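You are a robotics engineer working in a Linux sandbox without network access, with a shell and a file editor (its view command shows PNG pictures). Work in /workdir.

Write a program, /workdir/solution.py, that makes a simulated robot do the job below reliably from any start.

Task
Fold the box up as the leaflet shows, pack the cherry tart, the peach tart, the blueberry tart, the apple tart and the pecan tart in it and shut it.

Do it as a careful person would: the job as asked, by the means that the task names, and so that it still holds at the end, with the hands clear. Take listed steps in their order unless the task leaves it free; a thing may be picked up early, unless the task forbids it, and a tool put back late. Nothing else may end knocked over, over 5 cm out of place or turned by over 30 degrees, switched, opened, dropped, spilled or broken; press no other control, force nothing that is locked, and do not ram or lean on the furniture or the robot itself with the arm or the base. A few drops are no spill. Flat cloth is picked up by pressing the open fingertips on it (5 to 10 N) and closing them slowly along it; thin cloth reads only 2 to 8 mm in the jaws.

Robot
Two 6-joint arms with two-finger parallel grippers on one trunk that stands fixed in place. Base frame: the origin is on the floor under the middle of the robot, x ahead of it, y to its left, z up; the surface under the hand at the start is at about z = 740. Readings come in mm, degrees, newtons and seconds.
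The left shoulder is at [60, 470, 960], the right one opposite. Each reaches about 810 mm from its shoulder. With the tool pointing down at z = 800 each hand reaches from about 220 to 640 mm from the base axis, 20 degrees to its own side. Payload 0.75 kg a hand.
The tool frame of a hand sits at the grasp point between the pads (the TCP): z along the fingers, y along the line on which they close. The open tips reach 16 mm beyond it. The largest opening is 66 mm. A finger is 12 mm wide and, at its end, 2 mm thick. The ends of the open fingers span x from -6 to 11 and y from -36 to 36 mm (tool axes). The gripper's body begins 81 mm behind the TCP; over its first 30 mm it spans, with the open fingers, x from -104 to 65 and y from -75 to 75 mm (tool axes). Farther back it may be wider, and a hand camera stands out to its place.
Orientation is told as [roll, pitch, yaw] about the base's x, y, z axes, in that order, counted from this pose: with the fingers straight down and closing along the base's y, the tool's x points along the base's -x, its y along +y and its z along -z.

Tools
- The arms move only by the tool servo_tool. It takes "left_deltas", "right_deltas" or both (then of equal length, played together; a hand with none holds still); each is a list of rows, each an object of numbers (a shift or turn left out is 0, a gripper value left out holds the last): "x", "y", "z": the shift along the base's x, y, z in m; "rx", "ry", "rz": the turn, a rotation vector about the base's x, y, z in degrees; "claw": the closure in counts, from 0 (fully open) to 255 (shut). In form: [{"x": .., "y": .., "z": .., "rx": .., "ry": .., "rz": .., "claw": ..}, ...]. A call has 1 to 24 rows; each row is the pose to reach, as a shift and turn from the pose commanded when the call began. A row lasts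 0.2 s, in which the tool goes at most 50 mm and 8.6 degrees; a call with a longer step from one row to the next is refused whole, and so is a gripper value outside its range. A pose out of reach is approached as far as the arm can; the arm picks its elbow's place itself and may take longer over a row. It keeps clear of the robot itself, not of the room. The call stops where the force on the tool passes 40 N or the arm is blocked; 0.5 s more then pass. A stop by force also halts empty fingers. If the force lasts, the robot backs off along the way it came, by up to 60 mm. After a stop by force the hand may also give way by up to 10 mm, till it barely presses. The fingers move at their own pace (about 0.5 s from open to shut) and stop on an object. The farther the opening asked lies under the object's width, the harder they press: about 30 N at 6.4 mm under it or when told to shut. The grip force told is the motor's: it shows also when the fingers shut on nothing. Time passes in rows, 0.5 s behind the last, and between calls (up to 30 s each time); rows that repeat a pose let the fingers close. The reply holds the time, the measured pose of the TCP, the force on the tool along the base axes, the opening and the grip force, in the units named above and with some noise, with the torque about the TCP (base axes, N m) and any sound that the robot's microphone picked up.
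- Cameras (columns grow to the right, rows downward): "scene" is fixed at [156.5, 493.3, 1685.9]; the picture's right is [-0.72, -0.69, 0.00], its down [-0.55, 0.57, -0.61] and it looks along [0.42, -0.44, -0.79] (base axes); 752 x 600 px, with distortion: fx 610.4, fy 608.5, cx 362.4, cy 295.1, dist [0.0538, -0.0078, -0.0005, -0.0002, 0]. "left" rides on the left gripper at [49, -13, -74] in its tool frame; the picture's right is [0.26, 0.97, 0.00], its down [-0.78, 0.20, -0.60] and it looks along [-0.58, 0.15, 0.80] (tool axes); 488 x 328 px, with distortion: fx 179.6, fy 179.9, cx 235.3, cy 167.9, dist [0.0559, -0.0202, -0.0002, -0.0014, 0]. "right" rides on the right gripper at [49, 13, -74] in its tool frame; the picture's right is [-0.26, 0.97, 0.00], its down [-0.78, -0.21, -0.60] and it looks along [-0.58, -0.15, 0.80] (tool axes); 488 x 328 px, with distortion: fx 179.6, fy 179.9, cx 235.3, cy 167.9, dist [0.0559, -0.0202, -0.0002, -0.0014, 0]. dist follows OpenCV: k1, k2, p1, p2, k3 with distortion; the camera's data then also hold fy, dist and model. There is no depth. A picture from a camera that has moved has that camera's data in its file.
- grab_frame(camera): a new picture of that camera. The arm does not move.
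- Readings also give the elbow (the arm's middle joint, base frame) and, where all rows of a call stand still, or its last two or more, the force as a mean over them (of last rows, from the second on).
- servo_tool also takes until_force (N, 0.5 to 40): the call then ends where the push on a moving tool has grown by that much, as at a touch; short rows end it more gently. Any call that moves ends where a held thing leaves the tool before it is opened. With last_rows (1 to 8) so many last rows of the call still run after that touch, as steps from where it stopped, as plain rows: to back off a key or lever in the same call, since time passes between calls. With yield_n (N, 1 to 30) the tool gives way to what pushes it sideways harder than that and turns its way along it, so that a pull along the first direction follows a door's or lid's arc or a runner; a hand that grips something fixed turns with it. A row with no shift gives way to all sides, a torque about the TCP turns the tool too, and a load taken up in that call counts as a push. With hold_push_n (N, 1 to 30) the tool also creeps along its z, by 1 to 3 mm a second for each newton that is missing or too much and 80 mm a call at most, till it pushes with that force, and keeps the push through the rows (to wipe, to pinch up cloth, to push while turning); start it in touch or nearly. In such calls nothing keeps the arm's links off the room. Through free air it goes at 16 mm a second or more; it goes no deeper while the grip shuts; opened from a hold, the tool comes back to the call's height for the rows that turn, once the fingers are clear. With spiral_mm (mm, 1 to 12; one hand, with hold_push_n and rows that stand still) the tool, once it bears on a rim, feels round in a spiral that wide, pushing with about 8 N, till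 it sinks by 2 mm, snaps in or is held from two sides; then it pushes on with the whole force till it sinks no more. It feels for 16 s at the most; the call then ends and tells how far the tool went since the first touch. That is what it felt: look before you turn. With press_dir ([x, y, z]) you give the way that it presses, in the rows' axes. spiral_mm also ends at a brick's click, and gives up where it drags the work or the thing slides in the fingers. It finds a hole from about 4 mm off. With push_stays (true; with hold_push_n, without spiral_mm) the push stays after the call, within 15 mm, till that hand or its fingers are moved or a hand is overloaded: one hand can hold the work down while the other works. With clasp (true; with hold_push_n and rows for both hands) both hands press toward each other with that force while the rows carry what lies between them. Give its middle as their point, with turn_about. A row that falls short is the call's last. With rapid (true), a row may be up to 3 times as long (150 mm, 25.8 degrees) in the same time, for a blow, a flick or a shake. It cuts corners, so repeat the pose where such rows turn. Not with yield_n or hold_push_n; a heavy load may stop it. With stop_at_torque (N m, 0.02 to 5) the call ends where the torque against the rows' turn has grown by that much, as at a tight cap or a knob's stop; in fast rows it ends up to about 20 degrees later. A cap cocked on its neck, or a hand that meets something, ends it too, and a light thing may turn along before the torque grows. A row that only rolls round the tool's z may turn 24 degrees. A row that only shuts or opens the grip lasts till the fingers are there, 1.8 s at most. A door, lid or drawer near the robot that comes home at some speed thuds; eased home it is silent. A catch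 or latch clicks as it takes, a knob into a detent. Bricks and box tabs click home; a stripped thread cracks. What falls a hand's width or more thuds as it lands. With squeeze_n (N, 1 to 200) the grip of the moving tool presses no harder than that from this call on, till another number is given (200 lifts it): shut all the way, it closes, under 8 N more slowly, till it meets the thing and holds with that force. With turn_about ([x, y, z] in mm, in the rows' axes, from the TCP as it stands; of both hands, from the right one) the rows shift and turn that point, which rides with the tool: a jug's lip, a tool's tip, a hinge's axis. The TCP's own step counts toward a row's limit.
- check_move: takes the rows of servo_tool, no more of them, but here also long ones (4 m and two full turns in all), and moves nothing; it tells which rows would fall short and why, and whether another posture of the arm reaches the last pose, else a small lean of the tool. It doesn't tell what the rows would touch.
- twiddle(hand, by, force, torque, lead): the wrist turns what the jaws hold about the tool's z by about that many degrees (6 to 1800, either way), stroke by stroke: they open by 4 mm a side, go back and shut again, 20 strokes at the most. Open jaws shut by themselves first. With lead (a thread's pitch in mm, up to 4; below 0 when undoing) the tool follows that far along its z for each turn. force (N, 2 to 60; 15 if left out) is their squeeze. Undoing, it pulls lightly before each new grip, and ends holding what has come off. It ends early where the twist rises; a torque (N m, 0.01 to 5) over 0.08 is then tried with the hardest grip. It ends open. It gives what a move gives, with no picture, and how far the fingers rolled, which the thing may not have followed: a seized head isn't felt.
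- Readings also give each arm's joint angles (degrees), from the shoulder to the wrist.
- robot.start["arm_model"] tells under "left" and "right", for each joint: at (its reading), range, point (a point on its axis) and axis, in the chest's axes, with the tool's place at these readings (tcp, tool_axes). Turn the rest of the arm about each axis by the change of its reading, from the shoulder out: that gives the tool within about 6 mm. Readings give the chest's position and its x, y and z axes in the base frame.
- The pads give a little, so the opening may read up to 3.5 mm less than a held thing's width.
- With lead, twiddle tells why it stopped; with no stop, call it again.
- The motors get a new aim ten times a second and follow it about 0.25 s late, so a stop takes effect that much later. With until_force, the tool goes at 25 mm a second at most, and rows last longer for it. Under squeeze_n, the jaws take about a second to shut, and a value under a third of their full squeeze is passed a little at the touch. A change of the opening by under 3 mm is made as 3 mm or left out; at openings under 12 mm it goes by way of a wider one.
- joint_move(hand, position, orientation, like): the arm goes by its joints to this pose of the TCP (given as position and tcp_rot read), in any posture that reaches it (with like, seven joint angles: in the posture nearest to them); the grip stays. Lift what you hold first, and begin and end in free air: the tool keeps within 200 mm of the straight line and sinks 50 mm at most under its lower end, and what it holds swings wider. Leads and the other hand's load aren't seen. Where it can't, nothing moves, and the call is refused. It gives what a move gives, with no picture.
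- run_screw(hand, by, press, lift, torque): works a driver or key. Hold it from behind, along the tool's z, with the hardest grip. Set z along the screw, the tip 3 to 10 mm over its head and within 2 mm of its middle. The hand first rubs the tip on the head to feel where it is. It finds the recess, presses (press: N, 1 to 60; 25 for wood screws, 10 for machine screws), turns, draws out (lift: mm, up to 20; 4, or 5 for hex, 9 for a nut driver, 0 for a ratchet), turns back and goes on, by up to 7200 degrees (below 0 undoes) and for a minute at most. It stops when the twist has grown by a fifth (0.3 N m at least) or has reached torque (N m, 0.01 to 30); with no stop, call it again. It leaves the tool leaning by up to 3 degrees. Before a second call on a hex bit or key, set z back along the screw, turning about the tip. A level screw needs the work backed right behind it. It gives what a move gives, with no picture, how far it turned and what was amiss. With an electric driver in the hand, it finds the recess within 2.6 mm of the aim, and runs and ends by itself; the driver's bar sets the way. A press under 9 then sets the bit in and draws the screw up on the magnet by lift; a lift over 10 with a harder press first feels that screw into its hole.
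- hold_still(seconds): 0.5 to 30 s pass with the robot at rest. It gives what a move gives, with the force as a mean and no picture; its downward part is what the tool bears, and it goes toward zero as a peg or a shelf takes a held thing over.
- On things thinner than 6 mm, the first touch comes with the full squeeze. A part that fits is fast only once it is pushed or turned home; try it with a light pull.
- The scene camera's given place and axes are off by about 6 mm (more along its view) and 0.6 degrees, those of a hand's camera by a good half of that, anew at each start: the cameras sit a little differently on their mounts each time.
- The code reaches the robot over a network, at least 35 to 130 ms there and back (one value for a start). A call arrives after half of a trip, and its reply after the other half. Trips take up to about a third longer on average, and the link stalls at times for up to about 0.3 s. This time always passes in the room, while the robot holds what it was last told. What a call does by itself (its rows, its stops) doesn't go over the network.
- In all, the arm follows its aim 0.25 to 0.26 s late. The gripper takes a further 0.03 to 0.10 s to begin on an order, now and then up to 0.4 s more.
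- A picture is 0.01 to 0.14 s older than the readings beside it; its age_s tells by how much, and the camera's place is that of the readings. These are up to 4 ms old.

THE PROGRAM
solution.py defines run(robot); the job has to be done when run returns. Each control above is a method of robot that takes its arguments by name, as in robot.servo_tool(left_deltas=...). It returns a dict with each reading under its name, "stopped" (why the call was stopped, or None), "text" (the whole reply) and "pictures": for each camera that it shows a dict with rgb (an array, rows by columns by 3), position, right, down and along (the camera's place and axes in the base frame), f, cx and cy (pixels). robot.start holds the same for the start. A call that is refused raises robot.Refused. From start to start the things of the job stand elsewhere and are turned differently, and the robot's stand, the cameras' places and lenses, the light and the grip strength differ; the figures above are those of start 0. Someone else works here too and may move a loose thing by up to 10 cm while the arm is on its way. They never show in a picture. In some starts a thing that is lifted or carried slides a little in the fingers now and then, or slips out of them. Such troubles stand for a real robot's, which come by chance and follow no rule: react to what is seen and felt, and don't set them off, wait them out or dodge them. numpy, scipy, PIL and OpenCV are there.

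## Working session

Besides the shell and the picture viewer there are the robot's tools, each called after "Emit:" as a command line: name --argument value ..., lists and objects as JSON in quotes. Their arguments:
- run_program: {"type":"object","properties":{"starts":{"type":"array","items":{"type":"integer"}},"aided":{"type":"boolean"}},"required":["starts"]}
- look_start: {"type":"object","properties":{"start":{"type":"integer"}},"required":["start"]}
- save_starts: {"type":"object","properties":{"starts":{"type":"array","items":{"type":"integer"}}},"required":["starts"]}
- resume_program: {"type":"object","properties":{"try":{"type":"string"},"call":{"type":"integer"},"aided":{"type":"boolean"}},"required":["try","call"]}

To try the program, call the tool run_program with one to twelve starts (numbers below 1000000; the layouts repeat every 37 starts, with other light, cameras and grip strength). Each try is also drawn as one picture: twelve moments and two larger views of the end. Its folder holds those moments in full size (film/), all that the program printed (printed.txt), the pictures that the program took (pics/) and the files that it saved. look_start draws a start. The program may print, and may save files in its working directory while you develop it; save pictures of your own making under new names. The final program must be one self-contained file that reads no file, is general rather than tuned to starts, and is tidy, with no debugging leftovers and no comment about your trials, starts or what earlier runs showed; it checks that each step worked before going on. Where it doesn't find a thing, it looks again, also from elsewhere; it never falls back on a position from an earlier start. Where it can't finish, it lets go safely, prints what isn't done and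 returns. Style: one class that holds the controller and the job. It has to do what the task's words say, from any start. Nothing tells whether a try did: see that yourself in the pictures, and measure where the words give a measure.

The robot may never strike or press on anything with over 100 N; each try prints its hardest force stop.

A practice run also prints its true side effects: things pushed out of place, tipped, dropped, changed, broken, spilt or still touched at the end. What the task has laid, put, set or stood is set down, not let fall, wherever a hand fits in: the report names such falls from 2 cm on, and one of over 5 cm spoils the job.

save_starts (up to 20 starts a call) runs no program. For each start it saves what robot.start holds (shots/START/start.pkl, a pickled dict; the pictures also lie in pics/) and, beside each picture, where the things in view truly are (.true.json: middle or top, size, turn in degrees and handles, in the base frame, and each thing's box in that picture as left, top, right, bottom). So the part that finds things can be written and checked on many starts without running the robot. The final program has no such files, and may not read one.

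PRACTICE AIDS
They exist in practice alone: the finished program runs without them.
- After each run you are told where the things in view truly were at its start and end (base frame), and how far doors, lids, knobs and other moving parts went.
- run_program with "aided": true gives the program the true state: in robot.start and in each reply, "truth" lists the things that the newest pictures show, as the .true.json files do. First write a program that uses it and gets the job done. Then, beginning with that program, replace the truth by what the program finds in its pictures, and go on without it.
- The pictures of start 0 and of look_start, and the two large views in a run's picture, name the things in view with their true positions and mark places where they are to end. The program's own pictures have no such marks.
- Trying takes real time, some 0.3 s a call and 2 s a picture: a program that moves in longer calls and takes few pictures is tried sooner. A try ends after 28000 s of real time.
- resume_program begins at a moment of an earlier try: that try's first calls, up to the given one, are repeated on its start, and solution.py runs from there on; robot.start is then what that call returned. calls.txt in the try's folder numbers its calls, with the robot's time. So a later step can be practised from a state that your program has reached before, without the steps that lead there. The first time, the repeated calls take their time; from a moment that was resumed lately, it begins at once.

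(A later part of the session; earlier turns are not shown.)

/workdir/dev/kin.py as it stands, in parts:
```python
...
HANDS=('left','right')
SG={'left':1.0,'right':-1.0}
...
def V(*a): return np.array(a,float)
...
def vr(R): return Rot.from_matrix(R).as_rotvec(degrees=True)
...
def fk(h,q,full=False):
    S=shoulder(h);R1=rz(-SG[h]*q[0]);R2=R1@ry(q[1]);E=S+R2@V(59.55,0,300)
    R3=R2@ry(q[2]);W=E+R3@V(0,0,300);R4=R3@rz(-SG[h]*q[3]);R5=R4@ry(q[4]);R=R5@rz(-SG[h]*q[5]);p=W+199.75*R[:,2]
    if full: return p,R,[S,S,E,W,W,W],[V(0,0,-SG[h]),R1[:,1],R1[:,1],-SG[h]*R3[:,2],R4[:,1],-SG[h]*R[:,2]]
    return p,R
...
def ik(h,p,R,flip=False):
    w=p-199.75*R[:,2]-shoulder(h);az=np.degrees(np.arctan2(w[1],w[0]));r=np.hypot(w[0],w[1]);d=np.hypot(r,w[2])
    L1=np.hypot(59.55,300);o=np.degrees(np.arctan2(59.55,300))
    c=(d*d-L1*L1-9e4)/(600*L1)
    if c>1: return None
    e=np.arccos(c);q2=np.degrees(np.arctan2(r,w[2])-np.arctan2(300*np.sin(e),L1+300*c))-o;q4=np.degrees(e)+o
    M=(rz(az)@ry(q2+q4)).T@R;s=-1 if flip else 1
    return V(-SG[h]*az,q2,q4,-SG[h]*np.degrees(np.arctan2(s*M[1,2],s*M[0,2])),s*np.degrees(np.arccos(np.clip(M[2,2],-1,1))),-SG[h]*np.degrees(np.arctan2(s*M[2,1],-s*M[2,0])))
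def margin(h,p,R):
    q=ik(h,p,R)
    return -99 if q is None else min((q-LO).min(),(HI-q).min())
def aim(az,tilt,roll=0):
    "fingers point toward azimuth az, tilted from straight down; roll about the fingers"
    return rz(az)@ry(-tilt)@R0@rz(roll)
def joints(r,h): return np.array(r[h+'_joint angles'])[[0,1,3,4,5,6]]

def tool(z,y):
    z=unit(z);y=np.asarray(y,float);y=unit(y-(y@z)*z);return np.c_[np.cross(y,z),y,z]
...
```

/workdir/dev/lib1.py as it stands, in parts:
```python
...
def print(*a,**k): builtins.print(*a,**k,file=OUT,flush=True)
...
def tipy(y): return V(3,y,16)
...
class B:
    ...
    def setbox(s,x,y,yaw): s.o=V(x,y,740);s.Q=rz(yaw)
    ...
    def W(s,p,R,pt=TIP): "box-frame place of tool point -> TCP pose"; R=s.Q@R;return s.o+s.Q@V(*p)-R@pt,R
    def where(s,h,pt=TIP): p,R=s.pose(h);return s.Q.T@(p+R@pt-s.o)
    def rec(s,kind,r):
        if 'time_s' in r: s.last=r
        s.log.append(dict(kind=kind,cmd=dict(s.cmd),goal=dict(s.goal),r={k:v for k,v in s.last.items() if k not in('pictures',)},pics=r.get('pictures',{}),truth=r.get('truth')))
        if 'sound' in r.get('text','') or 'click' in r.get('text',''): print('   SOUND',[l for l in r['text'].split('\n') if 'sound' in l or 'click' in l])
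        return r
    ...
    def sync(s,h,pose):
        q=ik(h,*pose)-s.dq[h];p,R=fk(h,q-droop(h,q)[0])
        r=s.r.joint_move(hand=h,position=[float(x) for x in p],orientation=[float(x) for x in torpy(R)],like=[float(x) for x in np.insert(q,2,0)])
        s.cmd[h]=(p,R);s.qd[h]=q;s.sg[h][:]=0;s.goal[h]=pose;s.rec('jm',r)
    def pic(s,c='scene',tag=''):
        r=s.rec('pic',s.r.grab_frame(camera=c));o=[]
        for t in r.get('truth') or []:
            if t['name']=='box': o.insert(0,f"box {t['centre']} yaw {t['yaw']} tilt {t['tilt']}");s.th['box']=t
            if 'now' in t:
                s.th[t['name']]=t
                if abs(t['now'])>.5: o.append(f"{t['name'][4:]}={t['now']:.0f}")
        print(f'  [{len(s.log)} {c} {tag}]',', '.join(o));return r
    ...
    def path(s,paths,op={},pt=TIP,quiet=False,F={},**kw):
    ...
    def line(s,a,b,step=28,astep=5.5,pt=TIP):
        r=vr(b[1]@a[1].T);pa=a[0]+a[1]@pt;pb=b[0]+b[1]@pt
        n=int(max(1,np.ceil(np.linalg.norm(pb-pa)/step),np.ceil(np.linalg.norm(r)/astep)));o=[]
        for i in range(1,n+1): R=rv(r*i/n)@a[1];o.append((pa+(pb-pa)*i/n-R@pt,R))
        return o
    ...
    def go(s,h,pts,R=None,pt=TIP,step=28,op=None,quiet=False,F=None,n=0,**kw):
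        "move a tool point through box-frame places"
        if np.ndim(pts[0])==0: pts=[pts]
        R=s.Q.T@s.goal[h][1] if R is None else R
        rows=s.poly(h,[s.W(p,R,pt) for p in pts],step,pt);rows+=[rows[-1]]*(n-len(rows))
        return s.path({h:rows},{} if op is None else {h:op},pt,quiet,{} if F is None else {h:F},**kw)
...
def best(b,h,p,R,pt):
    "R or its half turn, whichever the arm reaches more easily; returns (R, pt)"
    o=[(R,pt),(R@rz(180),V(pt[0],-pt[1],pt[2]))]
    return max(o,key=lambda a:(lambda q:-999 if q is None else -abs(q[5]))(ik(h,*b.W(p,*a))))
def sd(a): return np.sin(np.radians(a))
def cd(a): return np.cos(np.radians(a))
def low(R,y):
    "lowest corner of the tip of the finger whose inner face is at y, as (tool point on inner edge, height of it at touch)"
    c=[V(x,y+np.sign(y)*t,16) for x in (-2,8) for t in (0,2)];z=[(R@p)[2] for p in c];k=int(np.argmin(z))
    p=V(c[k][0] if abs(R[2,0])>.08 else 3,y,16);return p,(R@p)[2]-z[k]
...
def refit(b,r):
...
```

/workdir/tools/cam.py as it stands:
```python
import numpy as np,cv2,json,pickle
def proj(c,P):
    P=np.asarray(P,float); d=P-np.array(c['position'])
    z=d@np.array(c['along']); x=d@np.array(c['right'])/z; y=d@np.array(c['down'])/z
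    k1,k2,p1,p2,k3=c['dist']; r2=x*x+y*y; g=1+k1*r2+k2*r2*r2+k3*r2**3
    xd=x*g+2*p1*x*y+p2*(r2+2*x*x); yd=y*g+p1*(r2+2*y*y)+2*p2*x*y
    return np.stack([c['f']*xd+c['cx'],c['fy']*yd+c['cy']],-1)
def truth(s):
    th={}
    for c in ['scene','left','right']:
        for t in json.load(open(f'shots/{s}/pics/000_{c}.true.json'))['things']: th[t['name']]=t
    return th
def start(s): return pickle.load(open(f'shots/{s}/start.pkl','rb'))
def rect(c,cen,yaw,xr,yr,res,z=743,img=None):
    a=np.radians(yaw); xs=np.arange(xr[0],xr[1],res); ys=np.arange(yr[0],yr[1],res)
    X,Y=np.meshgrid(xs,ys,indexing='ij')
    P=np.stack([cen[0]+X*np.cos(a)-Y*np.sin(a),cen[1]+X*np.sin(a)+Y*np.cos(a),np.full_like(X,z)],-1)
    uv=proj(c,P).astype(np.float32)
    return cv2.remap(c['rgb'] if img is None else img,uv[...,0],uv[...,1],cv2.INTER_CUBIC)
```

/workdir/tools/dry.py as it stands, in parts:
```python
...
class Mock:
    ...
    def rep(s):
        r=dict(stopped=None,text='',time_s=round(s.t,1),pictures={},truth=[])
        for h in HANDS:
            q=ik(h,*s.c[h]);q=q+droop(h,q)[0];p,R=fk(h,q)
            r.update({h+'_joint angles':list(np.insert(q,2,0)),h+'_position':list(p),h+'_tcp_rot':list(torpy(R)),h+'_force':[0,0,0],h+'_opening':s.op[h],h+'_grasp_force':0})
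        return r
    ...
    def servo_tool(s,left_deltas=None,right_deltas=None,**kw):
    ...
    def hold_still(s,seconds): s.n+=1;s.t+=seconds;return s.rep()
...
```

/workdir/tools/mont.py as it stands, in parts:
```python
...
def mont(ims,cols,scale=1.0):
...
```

```bash
cd /workdir; cat $(ls -d runs/*|tail -1)/out.txt
```

```text
== front 55 0 4 z0 -0.0 (0.5 0.5) (1.1 0.5) (0.9 0.9) (1.7 6.2)  [12 left ] box [349.0, 17.0, 741.0] yaw 176.0 tilt 0, inner wall=2, wall top=2, front wall=1
== front 45 0 4 z0 0.3 (4.7 0.3) (10.2 1.3) (11.2 3.3) (11.6 9.8)  [20 left ] box [349.0, 16.0, 741.0] yaw 176.0 tilt 0, inner wall=3, wall top=4, front wall=8
== front 35 0 4 z0 0.7 (0.9 0.2) (9.5 1.5) (9.6 3.4) (11.2 10.6)  [28 left ] box [348.0, 16.0, 741.0] yaw 176.0 tilt 0, inner wall=4, wall top=4, front wall=9
== front 20 0 4 z0 0.5 (0.4 0.3) (0.6 0.8) (0.3 1.3) (1.0 6.3)  [36 left ] box [348.0, 16.0, 741.0] yaw 176.0 tilt 0, inner wall=1, wall top=2, front wall=3
== front 55 0 4 z0 0.0 (6.0 0.2) (10.5 2.2) (11.1 3.9) (10.4 9.3)  [44 left ] box [348.0, 16.0, 741.0] yaw 176.0 tilt 0, inner wall=2, wall top=3, front wall=7
== front 45 0 4 z0 0.1 (5.2 0.2) (10.3 1.7) (10.5 2.1) (10.9 8.7)  [52 left ] box [348.0, 16.0, 741.0] yaw 176.0 tilt 0, inner wall=3, wall top=4, front wall=8
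== front 35 0 4 z0 0.3 (1.7 0.8) (9.1 0.8) (9.8 3.1) (11.4 9.1)  [60 left ] box [348.0, 16.0, 741.0] yaw 176.0 tilt 0, inner wall=4, wall top=4, front wall=9
== front 20 0 4 z0 0.3 (-0.0 0.3) (0.6 0.4) (0.5 1.0) (1.0 7.0)  [68 left ] box [348.0, 15.0, 741.0] yaw 176.0 tilt 0, inner wall=2, wall top=2, front wall=3
== ear 55 0 3 z0 -0.1 (6.3 0.9) (6.4 0.7) (6.3 1.4) (12.8 8.2)  [79 left ] box [354.0, 9.0, 741.0] yaw 175.0 tilt 0, wall top=1, inner wall=1
== ear 45 0 3 z0 1.0 (-0.4 0.5) (-0.2 0.6) (0.6 1.4) (0.9 5.4)  [87 left ] box [354.0, 8.0, 741.0] yaw 175.0 tilt 0, left front ear=5, wall top=1, inner wall=1
== ear 35 0 3 z0 0.4 (-0.3 0.8) (0.0 1.1) (0.1 2.0) (0.6 7.3)  [95 left ] box [354.0, 7.0, 741.0] yaw 175.0 tilt 0, left front ear=7, wall top=1, inner wall=1
== ear 20 0 3 z0 0.6 (-0.8 0.3) (-0.6 0.1) (-0.5 0.5) (0.3 5.0)  [103 left ] box [354.0, 7.0, 741.0] yaw 175.0 tilt 0, left front ear=4, wall top=1, inner wall=1
Traceback (most recent call last):
  File "solution.py", line 189, in run
    try: f(b)
         ~^^^
  File "solution.py", line 239, in run
    for al,be in ((30,-40),(35,-45),(30,-40),(35,-45)): tryl((-139.8,-70),(-1,0),al,be,4,8,'side')
                                                        ~~~~^^^^^^^^^^^^^^^^^^^^^^^^^^^^^^^^^^^^^^
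  File "solution.py", line 227, in tryl
    b.go('left',E+5*n+14*Z,R,P,quiet=True,op=66);b.go('left',E+5*n,pt=P,step=3,F=(0,0,-4),quiet=True);e0=b.where('left',P)-E
                                                 ~~~~^^^^^^^^^^^^^^^^^^^^^^^^^^^^^^^^^^^^^^^^^^^^^^^^
  File "solution.py", line 181, in go
    return s.path({h:rows},{} if op is None else {h:op},pt,quiet,{} if F is None else {h:F},**kw)
           ~~~~~~^^^^^^^^^^^^^^^^^^^^^^^^^^^^^^^^^^^^^^^^^^^^^^^^^^^^^^^^^^^^^^^^^^^^^^^^^^^^^^^^
  File "solution.py", line 154, in path
    p,R=s.command(h,*w[:2]);d=(p-p0)/1000;r=vr(R@Rc.T);s.goal[h]=w[:2]
        ~~~~~~~~~^^^^^^^^^^
  File "solution.py", line 141, in command
    if q is None or (q<LO+.5).any() or (q>HI-.5).any(): s.save();raise RuntimeError(f'reach {h} {p} {q}')
                                                                 ^^^^^^^^^^^^^^^^^^^^^^^^^^^^^^^^^^^^^^^^
RuntimeError: reach left [482.2  77.  772.8] [ 28.9  69.8  38.7  44.7  84.7 -85. ]
```

```bash
cd /workdir
cat > tools/top.py <<'E'
import sys;sys.path.insert(0,'tools')
from cam import *;from mont import mont
ims=[]
for s in map(int,sys.argv[1:]):
    c=start(s)['pictures']['scene'];im=rect(c,(0,0),0,(50,850),(-700,700),4.4,740)[::-1,::-1,::-1].copy()
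    for x in (200,400,600,800): cv2.line(im,(0,int((850-x)/4.4)),(5,int((850-x)/4.4)),(0,0,255))
    for y in range(-600,601,200): cv2.line(im,(int((700-y)/4.4),0),(int((700-y)/4.4),6),(0,0,255))
    cv2.putText(im,str(s),(8,20),0,.5,(0,255,255),1);ims.append(im)
cv2.imwrite('v/a.png',mont(ims,5,1))
E
python3 tools/top.py $(seq 0 36)
```

```text
(no output)
```

View /workdir/v/a.png

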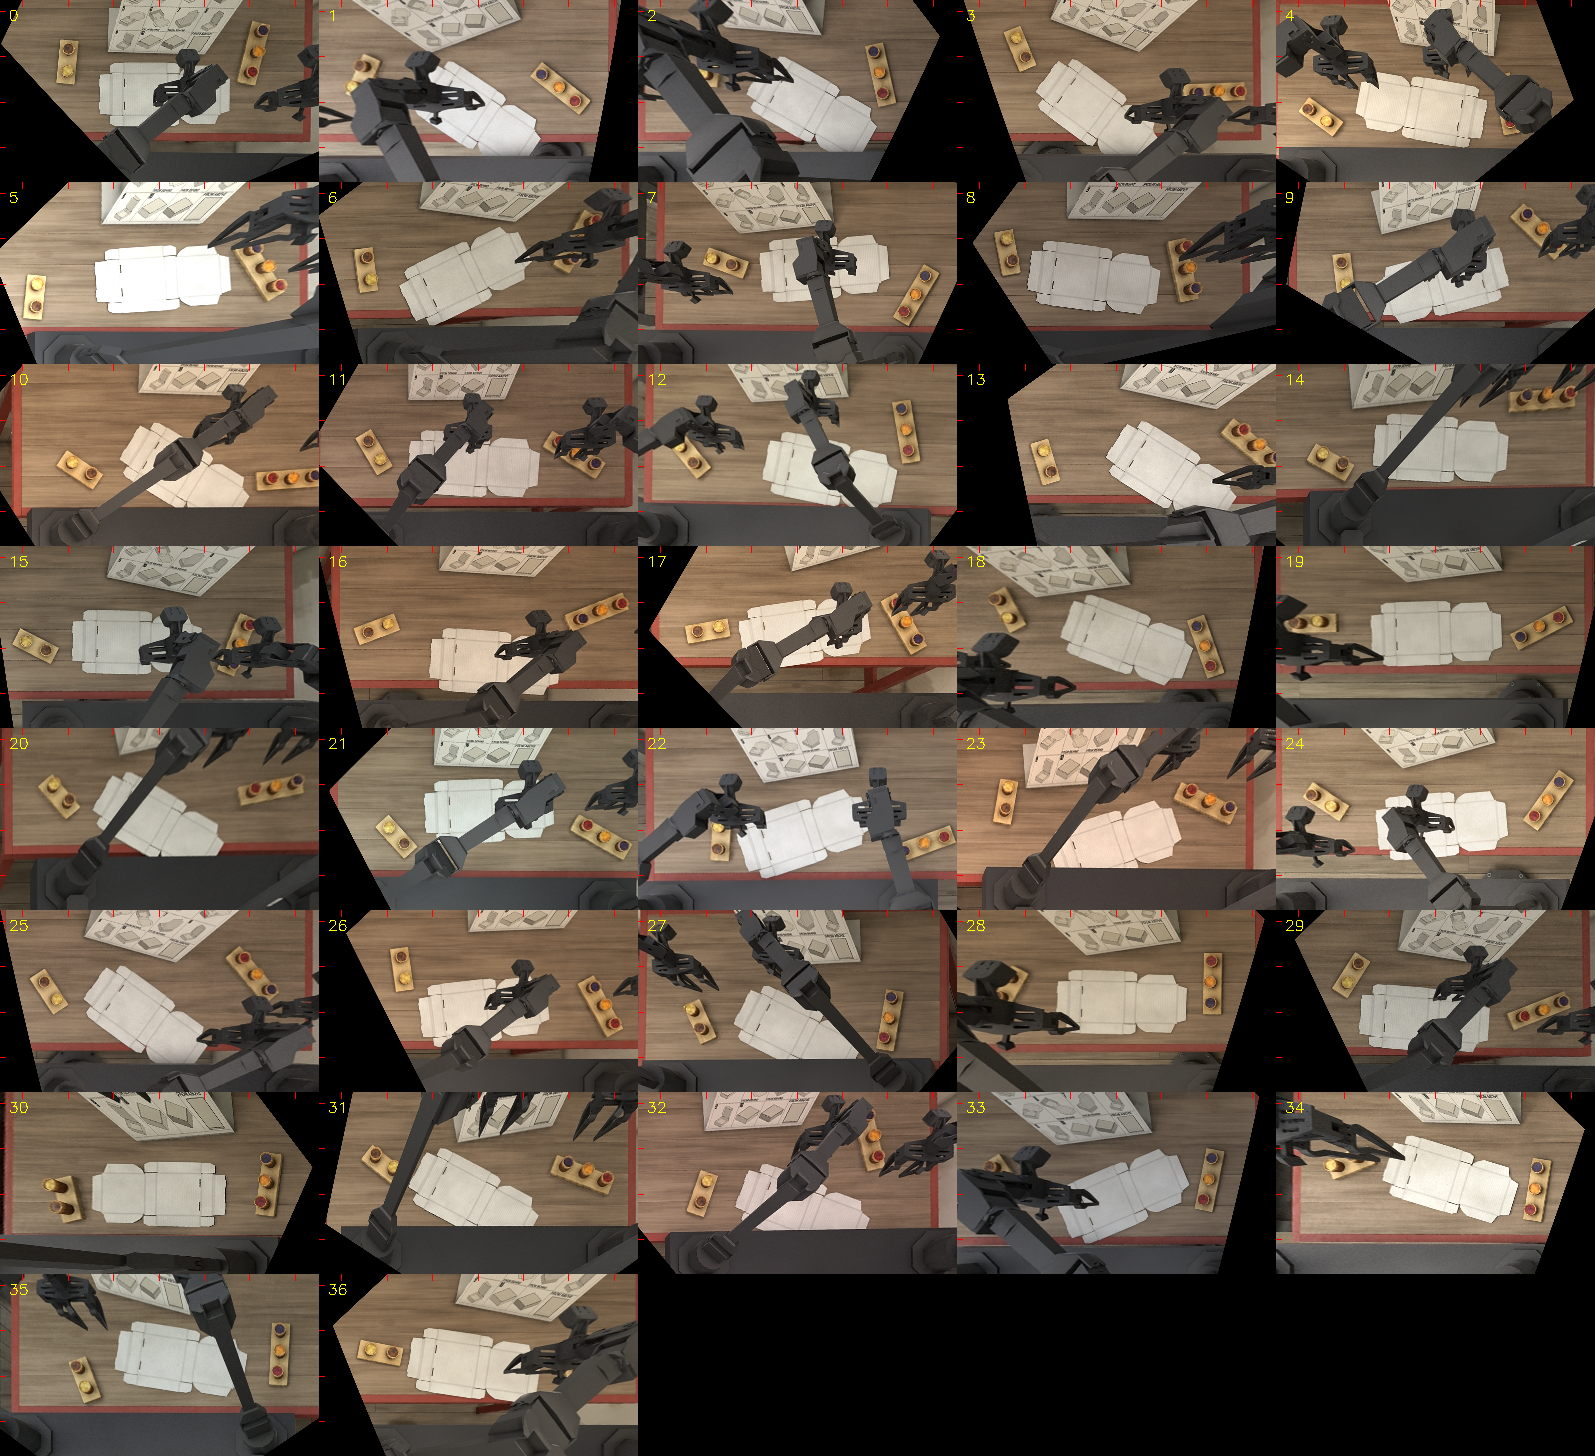

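```bash
cd /workdir
cat > dev/e6.py <<'E'
def wedge(b,h,E,n,al,Fn=4):
    n=V(*n,0);Z=V(0,0,1);R=tool(-n*sd(al)-Z*cd(al),n);R,_=best(b,h,(*E,0),R,tipy(33));P,z0=low(R,33*np.sign(R[:,1]@n));E=V(*E,z0)
    for k in range(3):
        b.go(h,E+6*n+14*Z,R,P,quiet=True,op=66);b.go(h,E+6*n,pt=P,step=3,F=(0,0,-4),quiet=True)
        b.go(h,E,pt=P,F=-Fn*n-3*Z,step=1.2,quiet=True);o=[b.where(h,P)-E]
        b.go(h,E+.5*Z,pt=P,F=-Fn*n,step=.1,quiet=True);o.append(b.where(h,P)-E)
        print('== wedge',al,' '.join('(%.1f %.1f)'%(-e@n,e[2]) for e in o))
        if -o[1]@n>5: break
        b.go(h,E+8*n+3*Z,pt=P,F=(0,0,0),quiet=True)
    b.go(h,E-12*n,pt=P,F=(0,0,0),quiet=True,n=2)
    return R,P
def hold(b,h,H,R=None,F=16):
    p=b.where(h)
    if p[2]<10: b.go(h,(p[0],p[1],6),F=(0,0,0),n=3,quiet=True);b.go(h,(p[0],p[1],20),quiet=True)
    b.go(h,(*H,20),R,op=0,quiet=True);b.go(h,(*H,4),step=5,quiet=True);b.go(h,(*H,4),F=(0,0,-F),n=4,quiet=True)
def side(b,s):
    hold(b,'right',(25*s,-15))
    R,P=wedge(b,'left',(112*s,-152.2),(0,-1),40)
    P=V(8 if R[0,0]*s<0 else -2,P[1],16)
    def arc(t,r,y): return (s*(91.5+r*cd(t)),y,1.5+r*sd(t))
    b.go('left',[(s*120,-110,2),(s*122,-92,3)],pt=P,step=6);refit(b,b.pic('left'))
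    b.go('left',[arc(t,32,-90+t*.25) for t in range(10,61,10)],pt=P,step=7);b.pic('left')
    b.go('left',[arc(t,35,-70) for t in range(70,131,10)],pt=P,step=7);b.pic('left')
    b.go('left',[arc(t,36,-70) for t in range(140,171,10)]+[(s*56,-70,7)],pt=P,step=7);b.pic('left')
    b.go('left',(s*56,-70,6),pt=P,F=(0,0,-8),n=4);b.pic('left')
    b.go('left',[arc(t,42,-70) for t in range(160,69,-15)]+[(s*125,-100,70)],pt=P,step=12,F=(0,0,0));refit(b,b.pic('left','released'));b.pic('scene')
@wrap
def run(b):
    b.setbox(349.5,18.5,176.2)
    b.sync('left',b.W((-112,-165,80),tool((0,sd(40),-cd(40)),(0,-1,0)),tipy(33)))
    b.sync('right',b.W((0,-15,120),tool((-.2,-.55,-.8),(1,0,0))))
    side(b,-1)
    b.go('left',[(-125,-170,70),(112,-170,70)],pt=tipy(33))
    side(b,1)
    b.rec('hold',b.r.hold_still(seconds=20));b.pic('left','later');b.pic('right')
E
cat dev/kin.py dev/vis.py dev/lib1.py dev/e6.py > solution.py; python3 tools/dry.py 16
```

```text
1 jm left [ 23.2  31.8  91.7  50.5  51.4 -17.2]
2 jm right [ 58.2  27.9  91.8  12.4  23.1 -40.5]
17 {'zl': 44, 'ml': 29, 'zr': 20, 'mr': 24, 'gap': 17}
19 {'zl': 33, 'ml': 28, 'zr': 20, 'mr': 24, 'gap': 14}
21 {'zl': 61, 'ml': 26, 'zr': 20, 'mr': 24, 'gap': 17}
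37 {'zl': 53, 'ml': 47, 'zr': 21, 'mr': 27, 'gap': 6}
39 {'zl': 66, 'ml': 45, 'zr': 21, 'mr': 27, 'gap': 1}
41 {'zl': 45, 'ml': 40, 'zr': 21, 'mr': 27, 'gap': 2}
43 {'zl': 37, 'ml': 39, 'zr': 21, 'mr': 27, 'gap': 2}
45 {'zl': 60, 'ml': 42, 'zr': 21, 'mr': 27, 'gap': 1}
calls 50 time 76
```

```bash
cd /workdir; python3 - <<'E'
s=open('dev/e6.py').read()
s=s.replace("""    b.go('left',[arc(t,32,-90+t*.25) for t in range(10,61,10)],pt=P,step=7);b.pic('left')
""","""    b.go('left',[arc(t,32,-90+t*.25) for t in range(10,61,10)],pt=P,step=7);b.pic('left')
    sy=np.sign(P[1]);rows=[b.W(arc(60,32,-75),R,V(P[0],sy*o/2,16))+(o,) for o in np.linspace(60,0,11)];P=V(P[0],0,16)
    b.path({'left':rows},pt=P)
""").replace("(25*s,-15)","(20*s,0)")
open('dev/e6.py','w').write(s)
E
cat dev/kin.py dev/vis.py dev/lib1.py dev/e6.py > solution.py; python3 tools/dry.py 16
```

```text
1 jm left [ 23.2  31.8  91.7  50.5  51.4 -17.2]
2 jm right [ 58.2  27.9  91.8  12.4  23.1 -40.5]
38 {'zl': 53, 'ml': 47, 'zr': 22, 'mr': 28, 'gap': 14}
40 {'zl': 51, 'ml': 46, 'zr': 22, 'mr': 28, 'gap': 22}
calls 52 time 81
```

Emit:
run_program --starts '[16]' --aided true

```text
start 16: the program ran to its end; ended at 110 s after 73 calls; force stops 2, the hardest at 45 N; side effects: tart box is still touched; picture: runs/015_start16/film.png
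truly, at the start (base frame, mm): box middle [349.0, 18.0, 741.0], turned 176.0 degrees; cherry tart middle [596.0, -591.0, 760.0], turned 21.0 degrees; box inside top [349.0, 17.0, 743.0], turned 176.0 degrees; peach tart middle [568.0, -506.0, 760.0], turned 61.0 degrees; blueberry tart middle [531.0, -424.0, 760.0], turned 101.0 degrees; apple tart middle [508.0, 412.0, 760.0], turned 141.0 degrees; pecan tart middle [471.0, 499.0, 760.0], turned -179.0 degrees; box front wall middle [357.0, 139.0, 741.0], turned to -0.0 degrees (shut 90.0, open 0.0); box wall top middle [359.0, 166.0, 741.0], turned to -0.0 degrees (shut 90.0, open 0.0); box inner wall middle [361.0, 193.0, 741.0], turned to 0.0 degrees (shut 90.0, open 0.0); box right front ear middle [242.0, 149.0, 741.0], turned to -0.0 degrees (shut 90.0, open 0.0); box right side middle [233.0, 26.0, 741.0], turned to 0.0 degrees (shut 90.0, open 0.0); box left front ear middle [472.0, 133.0, 741.0], turned to -0.0 degrees (shut 90.0, open 0.0); box left side middle [464.0, 10.0, 741.0], turned to 0.0 degrees (shut 90.0, open 0.0); box back wall middle [340.0, -102.0, 741.0], turned to -0.0 degrees (shut 90.0, open 0.0); box lid flap middle [325.0, -328.0, 741.0], turned to 0.0 degrees (shut 90.0, open 0.0)
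truly, at the end (base frame, mm): box middle [359.0, -19.0, 742.0], turned -178.0 degrees; cherry tart middle [596.0, -591.0, 760.0], turned 21.0 degrees; box inside top [359.0, -21.0, 743.0], turned -178.0 degrees; peach tart middle [568.0, -506.0, 760.0], turned 61.0 degrees; blueberry tart middle [531.0, -424.0, 760.0], turned 101.0 degrees; apple tart middle [508.0, 412.0, 760.0], turned 141.0 degrees; pecan tart middle [471.0, 499.0, 760.0], turned -179.0 degrees; box right front ear middle [240.0, 100.0, 742.0], turned to 0.0 degrees (shut 90.0, open 0.0); box right side middle [244.0, -22.0, 742.0], turned to 0.0 degrees (shut 90.0, open 0.0); box front wall middle [356.0, 102.0, 741.0], turned to -0.0 degrees (shut 90.0, open 0.0); box wall top middle [355.0, 129.0, 742.0], turned to 0.4 degrees (shut 90.0, open 0.0); box inner wall middle [354.0, 156.0, 742.0], turned to 0.0 degrees (shut 90.0, open 0.0); box left side middle [475.0, -16.0, 742.0], turned to 0.0 degrees (shut 90.0, open 0.0); box back wall middle [363.0, -140.0, 741.0], turned to -0.0 degrees (shut 90.0, open 0.0); box right back ear middle [247.0, -142.0, 742.0], turned to 0.0 degrees (shut 90.0, open 0.0); box left front ear middle [471.0, 107.0, 742.0], turned to 0.0 degrees (shut 90.0, open 0.0)
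truly, parts that move: box front wall turns from 90 (shut) to 0 (open) degrees: -0 at the start, -0.1 to -0 on the way, -0 at the end; box wall top turns from 90 (shut) to 0 (open) degrees: -0 at the start, -0 to 0.4 on the way, 0.4 at the end; box inner wall turns from 90 (shut) to 0 (open) degrees: 0 at the start, 0 to 0 on the way, 0 at the end; box right front ear turns from 90 (shut) to 0 (open) degrees: -0 at the start, -0 to 0.4 on the way, 0 at the end; box right side turns from 90 (shut) to 0 (open) degrees: 0 at the start, 0 to 0 on the way, 0 at the end; box left front ear turns from 90 (shut) to 0 (open) degrees: -0 at the start, -0 to 1 on the way, 0 at the end; box left side turns from 90 (shut) to 0 (open) degrees: 0 at the start, 0 to 0.2 on the way, 0 at the end; box back wall turns from 90 (shut) to 0 (open) degrees: -0 at the start, -0 to -0 on the way, -0 at the end
```

```bash
cd /workdir; cat $(ls -d runs/*|tail -1)/out.txt
```

```text
== wedge 40 (0.0 0.7) (0.7 1.8)
== wedge 40 (1.6 0.3) (1.7 0.9)
== wedge 40 (1.7 0.5) (2.0 0.6)
#22 t=32.1 left goal [-122.  -92.    3.] err [-1.9 -0.6  1.7] F [ 8.2 -5.7  4.8] op 66.0 0.0 
  [23 left ] box [349.0, 17.0, 741.0] yaw 175.0 tilt 0
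#24 t=34.2 left goal [-107.5  -75.    29.2] err [ 0.  -0.2 -2.5] F [-9.2  4.5 -3.3] op 66.0 0.1 
  [25 left ] box [349.0, 17.0, 741.0] yaw 175.0 tilt 0
#26 t=37.1 left goal [-107.5  -75.    29.2] err [-1.7  1.4  1.1] F [-0.7  1.9  2.6] op 0.0 17.3 
#27 t=39.3 left goal [-69.  -70.   28.3] err [ 0.8  0.3 -2.5] F [-5.8  3.1 -4.1] op 0.0 17.5 
  [28 left ] box [349.0, 17.0, 741.0] yaw 175.0 tilt 0
#29 t=41.1 left goal [-56. -70.   7.] err [-0.2  1.3  1.3] F [-0.2 -0.4  2.3] op 0.0 17.7 
  [30 left ] box [349.0, 17.0, 741.0] yaw 175.0 tilt 0
#31 t=42.6 left goal [-56. -70.   6.] err [ 1.3 -0.1 -2.9] F [-0.6 -1.3 11. ] op 0.0 16.9 
  [32 left ] box [349.0, 17.0, 741.0] yaw 175.0 tilt 0
#33 t=45.6 left goal [-125. -100.   70.] err [ 0.7  0.9 -1.2] F [-1.5  1.8 -3.5] op 0.0 17.5 
  [34 left released] box [349.0, 17.0, 741.0] yaw 175.0 tilt 0
  [35 scene ] box [349.0, 17.0, 741.0] yaw 175.0 tilt 0
#36 t=48.7 left goal [ 112. -170.   70.] err [-0.9  1.2 -2.3] F [-3.7  1.3 -3. ] op 0.0 17.3 
== wedge 40 (-0.8 -0.4) (-0.7 -0.4)
== wedge 40 (-1.2 -0.0) (3.2 0.9)
== wedge 40 (-10.9 -0.3) (7.3 3.1)
#57 t=77.5 left goal [122. -92.   3.] err [-0.2 -0.2  0.7] F [ 2.1 -5.7  4.3] op 65.8 0.1 
  [58 left ] box [350.0, -14.0, 742.0] yaw -178.0 tilt 0
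#59 t=78.5 left goal [107.5 -75.   29.2] err [  3.5 -60.6 -26. ] F [ 1.9 -5.9  6.4] op 65.8 0.0 
  [60 left ] box [350.0, -16.0, 742.0] yaw -178.0 tilt 0
#61 t=79.9 left goal [107.5 -75.   29.2] err [  7.1 -35.3  -6.4] F [ 1.7 -3.4  2.7] op 59.8 0.2 
#62 t=82.2 left goal [ 69.  -70.   28.3] err [  5.9 -30.5  -2.6] F [ 3.3 -3.3  2.6] op 59.8 0.2 
  [63 left ] box [350.0, -16.0, 742.0] yaw -178.0 tilt 0
#64 t=83.9 left goal [ 56. -70.   7.] err [  4.  -20.6  15.8] F [  9.8 -11.1  27.9] op 57.2 0.0 
  [65 left ] box [361.0, -27.0, 742.0] yaw -178.0 tilt 0
#66 t=85.4 left goal [ 56. -70.   6.] err [  4.3 -20.5  16.2] F [11.8 -9.7 33.7] op 55.8 0.0 
  [67 left ] box [361.0, -27.0, 742.0] yaw -178.0 tilt 0
#68 t=88.5 left goal [ 125. -100.   70.] err [  6.2 -30.1  -5.7] F [-2.2  4.4 -4.8] op 59.8 0.0 
  [69 left released] box [359.0, -19.0, 742.0] yaw -178.0 tilt 0
  [70 scene ] box [359.0, -19.0, 742.0] yaw -178.0 tilt 0
  [72 left later] box [359.0, -19.0, 742.0] yaw -178.0 tilt 0
  [73 right ] box [359.0, -19.0, 742.0] yaw -178.0 tilt 0
```

```bash
cd /workdir
cat > tools/tx.py <<'E'
import sys,glob,pickle
a=sys.argv[1:];kw=dict(x.split('=') for x in a if '=' in x);a=[x for x in a if '=' not in x]
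L=pickle.load(open(sorted(glob.glob('runs/'+kw.get('r','')+'*'))[-1]+'/log.pkl','rb'))
if not a: a=[i+1 for i,e in enumerate(L) if e['r'].get('stopped') and e['kind']!='pic']
for n in a: print(n,L[int(n)-1]['r']['text'][:int(kw.get('n',330))].replace('\n',' | '))
E
python3 tools/tx.py; python3 tools/tx.py 59 61 n=700
```

```text
49 time_s: 66.1 | left_position: [250.1, 167.7, 772.4] | left_tcp_rot: [-38.9, -2.8, -8.2] | left_force: [-1.2, -2.3, 1.2] | left_ft_torque: [-0.03, -0.01, 0.04] | left_opening: 65.1 | left_grasp_force: 0.1 | left_joint angles: [41.5, 23.1, 0.0, 138.4, 102.3, 31.1, -64.9] | left_elbow: [189.1, 355.9, 1211.9] | right_position: [325.0, 10.1, 761.4] | ri
54 time_s: 72.3 | left_position: [253.1, 176.8, 772.7] | left_tcp_rot: [-38.7, -2.9, -7.4] | left_force: [-2.3, 4.4, 7.1] | left_ft_torque: [0.49, 0.06, 0.07] | left_opening: 65.8 | left_grasp_force: 0.1 | left_joint angles: [39.9, 22.7, 0.0, 139.5, 102.5, 31.3, -66.1] | left_elbow: [191.0, 360.9, 1213.9] | right_position: [325.4, 10.1, 762.1] | right
59 time_s: 78.5 | left_position: [232.4, 105.7, 775.0] | left_tcp_rot: [-39.2, -4.0, -8.7] | left_force: [-2.1, 5.8, 6.4] | left_ft_torque: [0.03, 0.09, -0.1] | left_opening: 65.8 | left_grasp_force: 0.0 | left_joint angles: [52.8, 25.3, 0.0, 131.8, 108.4, 26.0, -60.6] | left_elbow: [170.0, 325.0, 1206.1] | left hand out of reach, approached as far as the arm can: row 1 (row 1: the arm would meet the robot's body; short by 4.0 mm and 0.0 degrees) | right_position: [325.5, 10.1, 762.2] | right_tcp_rot: [-15.3, -32.9, 93.9] | right_force: [0.2, -1.1, -0.9] | right_ft_torque: [0.03, -0.01, -0.03] | right_opening: 0.0 | right_grasp_force: 16.6 | right_joint angles: [59.4, 39.8, 0.0, 99.8, 43.6, 6.6, -71.9] | right_elbow: [180.9, -2
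61 time_s: 79.9 | left_position: [231.6, 105.4, 773.4] | left_tcp_rot: [-39.1, -3.8, -8.6] | left_force: [-1.8, 3.3, 2.7] | left_ft_torque: [-0.05, 0.01, -0.03] | left_opening: 59.8 | left_grasp_force: 0.2 | left_joint angles: [52.9, 25.6, 0.0, 131.7, 108.6, 26.0, -60.6] | left_elbow: [170.0, 324.0, 1205.0] | left hand out of reach, approached as far as the arm can: row 1 (row 1: the arm would meet the robot's body; short by 9.0 mm and 7.0 degrees) | right_position: [325.5, 10.2, 762.2] | right_tcp_rot: [-15.3, -32.9, 93.9] | right_force: [0.2, -0.1, 0.6] | right_ft_torque: [0.01, 0.03, -0.03] | right_opening: 0.0 | right_grasp_force: 16.1 | right_joint angles: [59.4, 39.8, 0.0, 99.8, 43.6, 6.6, -71.9] | right_elbow: [180.9, -2
```

```bash
cd /workdir; cat > tools/lg.py <<'E'
import sys,glob,pickle,re
exec(open('dev/kin.py').read())
a=sys.argv[1:];kw=dict(x.split('=') for x in a if '=' in x);a=[int(x) for x in a if '=' not in x]
L=pickle.load(open(sorted(glob.glob('runs/'+kw.get('r','')+'*'))[-1]+'/log.pkl','rb'))
for n in range(a[0],a[1]+1):
    e=L[n-1];r=e['r']
    if e['kind']=='pic': continue
    print(n,*[f"{h[0]} {V(*r[h+'_position'])} F{V(*r[h+'_force'])}" for h in HANDS],(r['stopped'] or '')[:60])
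E
python3 tools/lg.py 38 54
```

```text
38 l [253.5 181.8 839.9] F[ 4.6 -2.5 -3.6] r [367.6   4.8 773.7] F[ 3.1  4.9 -4.6] 
39 l [253.4 181.9 839.9] F[ 4.2 -1.5 -4. ] r [325.3   8.3 772.6] F[ 3.9  4.6 -3.7] 
40 l [253.2 182.  840. ] F[ 3.6 -2.4 -2.4] r [325.8  10.9 762.1] F[-2.1 -4.5  4.9] 
41 l [252.9 182.1 840. ] F[ 3.3 -2.6 -1.9] r [325.9  11.  761.6] F[ 3.   3.3 15.9] 
42 l [251.4 172.  788.6] F[-2.6  3.2  3.2] r [325.8  10.9 761.6] F[ 4.5  3.3 15.3] 
43 l [250.4 173.2 772.6] F[-6.4 10.1 14.9] r [325.9  10.8 761.6] F[ 3.4  5.2 14.9] 
44 l [250.2 167.2 772.7] F[-1.1 19.4 14.4] r [325.3   9.9 761. ] F[-1.1 -7.8 23.5] 
45 l [249.9 166.9 772.8] F[-1.1 15.6  2.4] r [325.3   9.8 761.1] F[-0.3 -6.8 24.3] 
46 l [252.  173.2 773.1] F[ 3.1 -3.  -6. ] r [325.2   9.9 761.2] F[ 1.  -2.7 19.8] 
47 l [252.1 172.  784.5] F[ 3.3 -2.4 -5.9] r [325.2   9.9 761.2] F[ 1.4 -3.4 19.9] 
48 l [252.1 173.  772.7] F[-5.6  8.6 14.3] r [325.3   9.8 761.1] F[ 1.4 -1.7 18.8] 
49 l [250.1 167.7 772.4] F[-1.2 -2.3  1.2] r [325.   10.1 761.4] F[-0.5 -1.3  6.1] stopped in row 6 (left hand): the force on the tool passed i
50 l [247.9 163.1 774.3] F[-1.4  2.7 -0.6] r [325.5  10.2 762.2] F[1.7 0.4 0.6] 
51 l [252.3 176.7 772.9] F[ 3.  -2.8 -5.2] r [325.5  10.2 762.2] F[-0.4  0.  -0.2] 
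52 l [253.5 175.6 783.9] F[ 2.9 -2.2 -4.9] r [325.5  10.2 762.2] F[0.9 0.8 0.9] 
53 l [253.  177.  772.5] F[-9.2 15.7 23.5] r [325.4  10.2 762.2] F[0.9 0.3 1.2] 
54 l [253.1 176.8 772.7] F[-2.3  4.4  7.1] r [325.4  10.1 762.1] F[-1.  -1.7  0.1] stopped in row 4 (left hand): the force on the tool passed i
```

```bash
cd /workdir
cat > dev/e7.py <<'E'
def run(robot):
    rng=np.random.default_rng(int(robot.start['left_position'][0]*10));b=B(robot);D=[]
    cen={'left':V(370,190,830),'right':V(370,-190,830)}
    def rnd(h,far=1):
        while 1:
            p=cen[h]+rng.uniform(-1,1,3)*V(110,70,25)+V(0,0,25);R=aim(-SG[h]*rng.uniform(10,110),rng.uniform(5,45),rng.uniform(-100,100))
            q=ik(h,p,R)
            if q is not None and margin(h,p,R)>6 and q[4]>15 and abs(q[3])<110 and abs(q[5])<150: return q
    for h in HANDS: b.sync(h,fk(h,rnd(h)))
    qa={h:ik(h,*b.cmd[h]) for h in HANDS}
    def mv(qs):
        n=int(max(np.ceil(np.max(abs(qs[h]-qa[h])*V(2.4,2.4,2,1.6,1.6,1))/5.5) for h in HANDS))
        for a in range(0,n,24):
            args={};end={}
            for h in HANDS:
                p0,Rc=b.cmd[h];rows=[]
                for i in range(a,min(n,a+24)):
                    p,R=fk(h,qa[h]+(qs[h]-qa[h])*(i+1)/n);d=(p-p0)/1000;r=vr(R@Rc.T);rows.append(dict(zip(('x','y','z','rx','ry','rz'),map(float,np.r_[d,r]))))
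                args[h+'_deltas']=rows;end[h]=(p,R)
            r=robot.servo_tool(**args);b.cmd=end;b.last=r
            if r['stopped'] or 'out of reach' in r['text']:
                print('trouble',r['stopped'],[l for l in r['text'].split('\n') if 'out of reach' in l])
                for h in HANDS: b.sync(h,fk(h,rnd(h)));qa[h]=ik(h,*b.cmd[h])
                return
        D.append({h:(qs[h],qs[h]-qa[h],joints(r,h),r[h+'_force'],r[h+'_ft_torque']) for h in HANDS});qa.update(qs)
    for k in range(14):
        q={h:rnd(h) for h in HANDS};s={h:rng.choice([-1,1],6)*V(1,1.6,1.2,1.5,1.2,1.5)*2 for h in HANDS}
        mv({h:q[h]-s[h] for h in HANDS});mv(q);mv({h:q[h]+s[h] for h in HANDS});mv(q)
    pickle.dump(D,open('id.pkl','wb'))
    b.sync('right',(V(400,-400,950),aim(0,0)))
    for yaw in (0,90,180):
        for y in (0,250):
            b.sync('left',(V(380,y,900),aim(yaw-(360 if yaw>90 else 0),0)));o=[]
            for z in (760,800,850,900,1000):
                t=robot.check_move(left_deltas=[dict(x=-.01*i-.08,z=(z-b.cmd['left'][0][2])/1000) for i in range(24)])['text']
                if not o and yaw==0 and y==0: print(t[:900])
                import re;m=re.search(r'row (\d+): ([^;]*)',t);o.append((z,m and (round(b.cmd['left'][0][0]-70-10*int(m[1])),m[2][-14:])))
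            print(yaw,y,o)
E
cat dev/kin.py dev/vis.py dev/lib1.py dev/e7.py > solution.py
```

```text
(no output)
```

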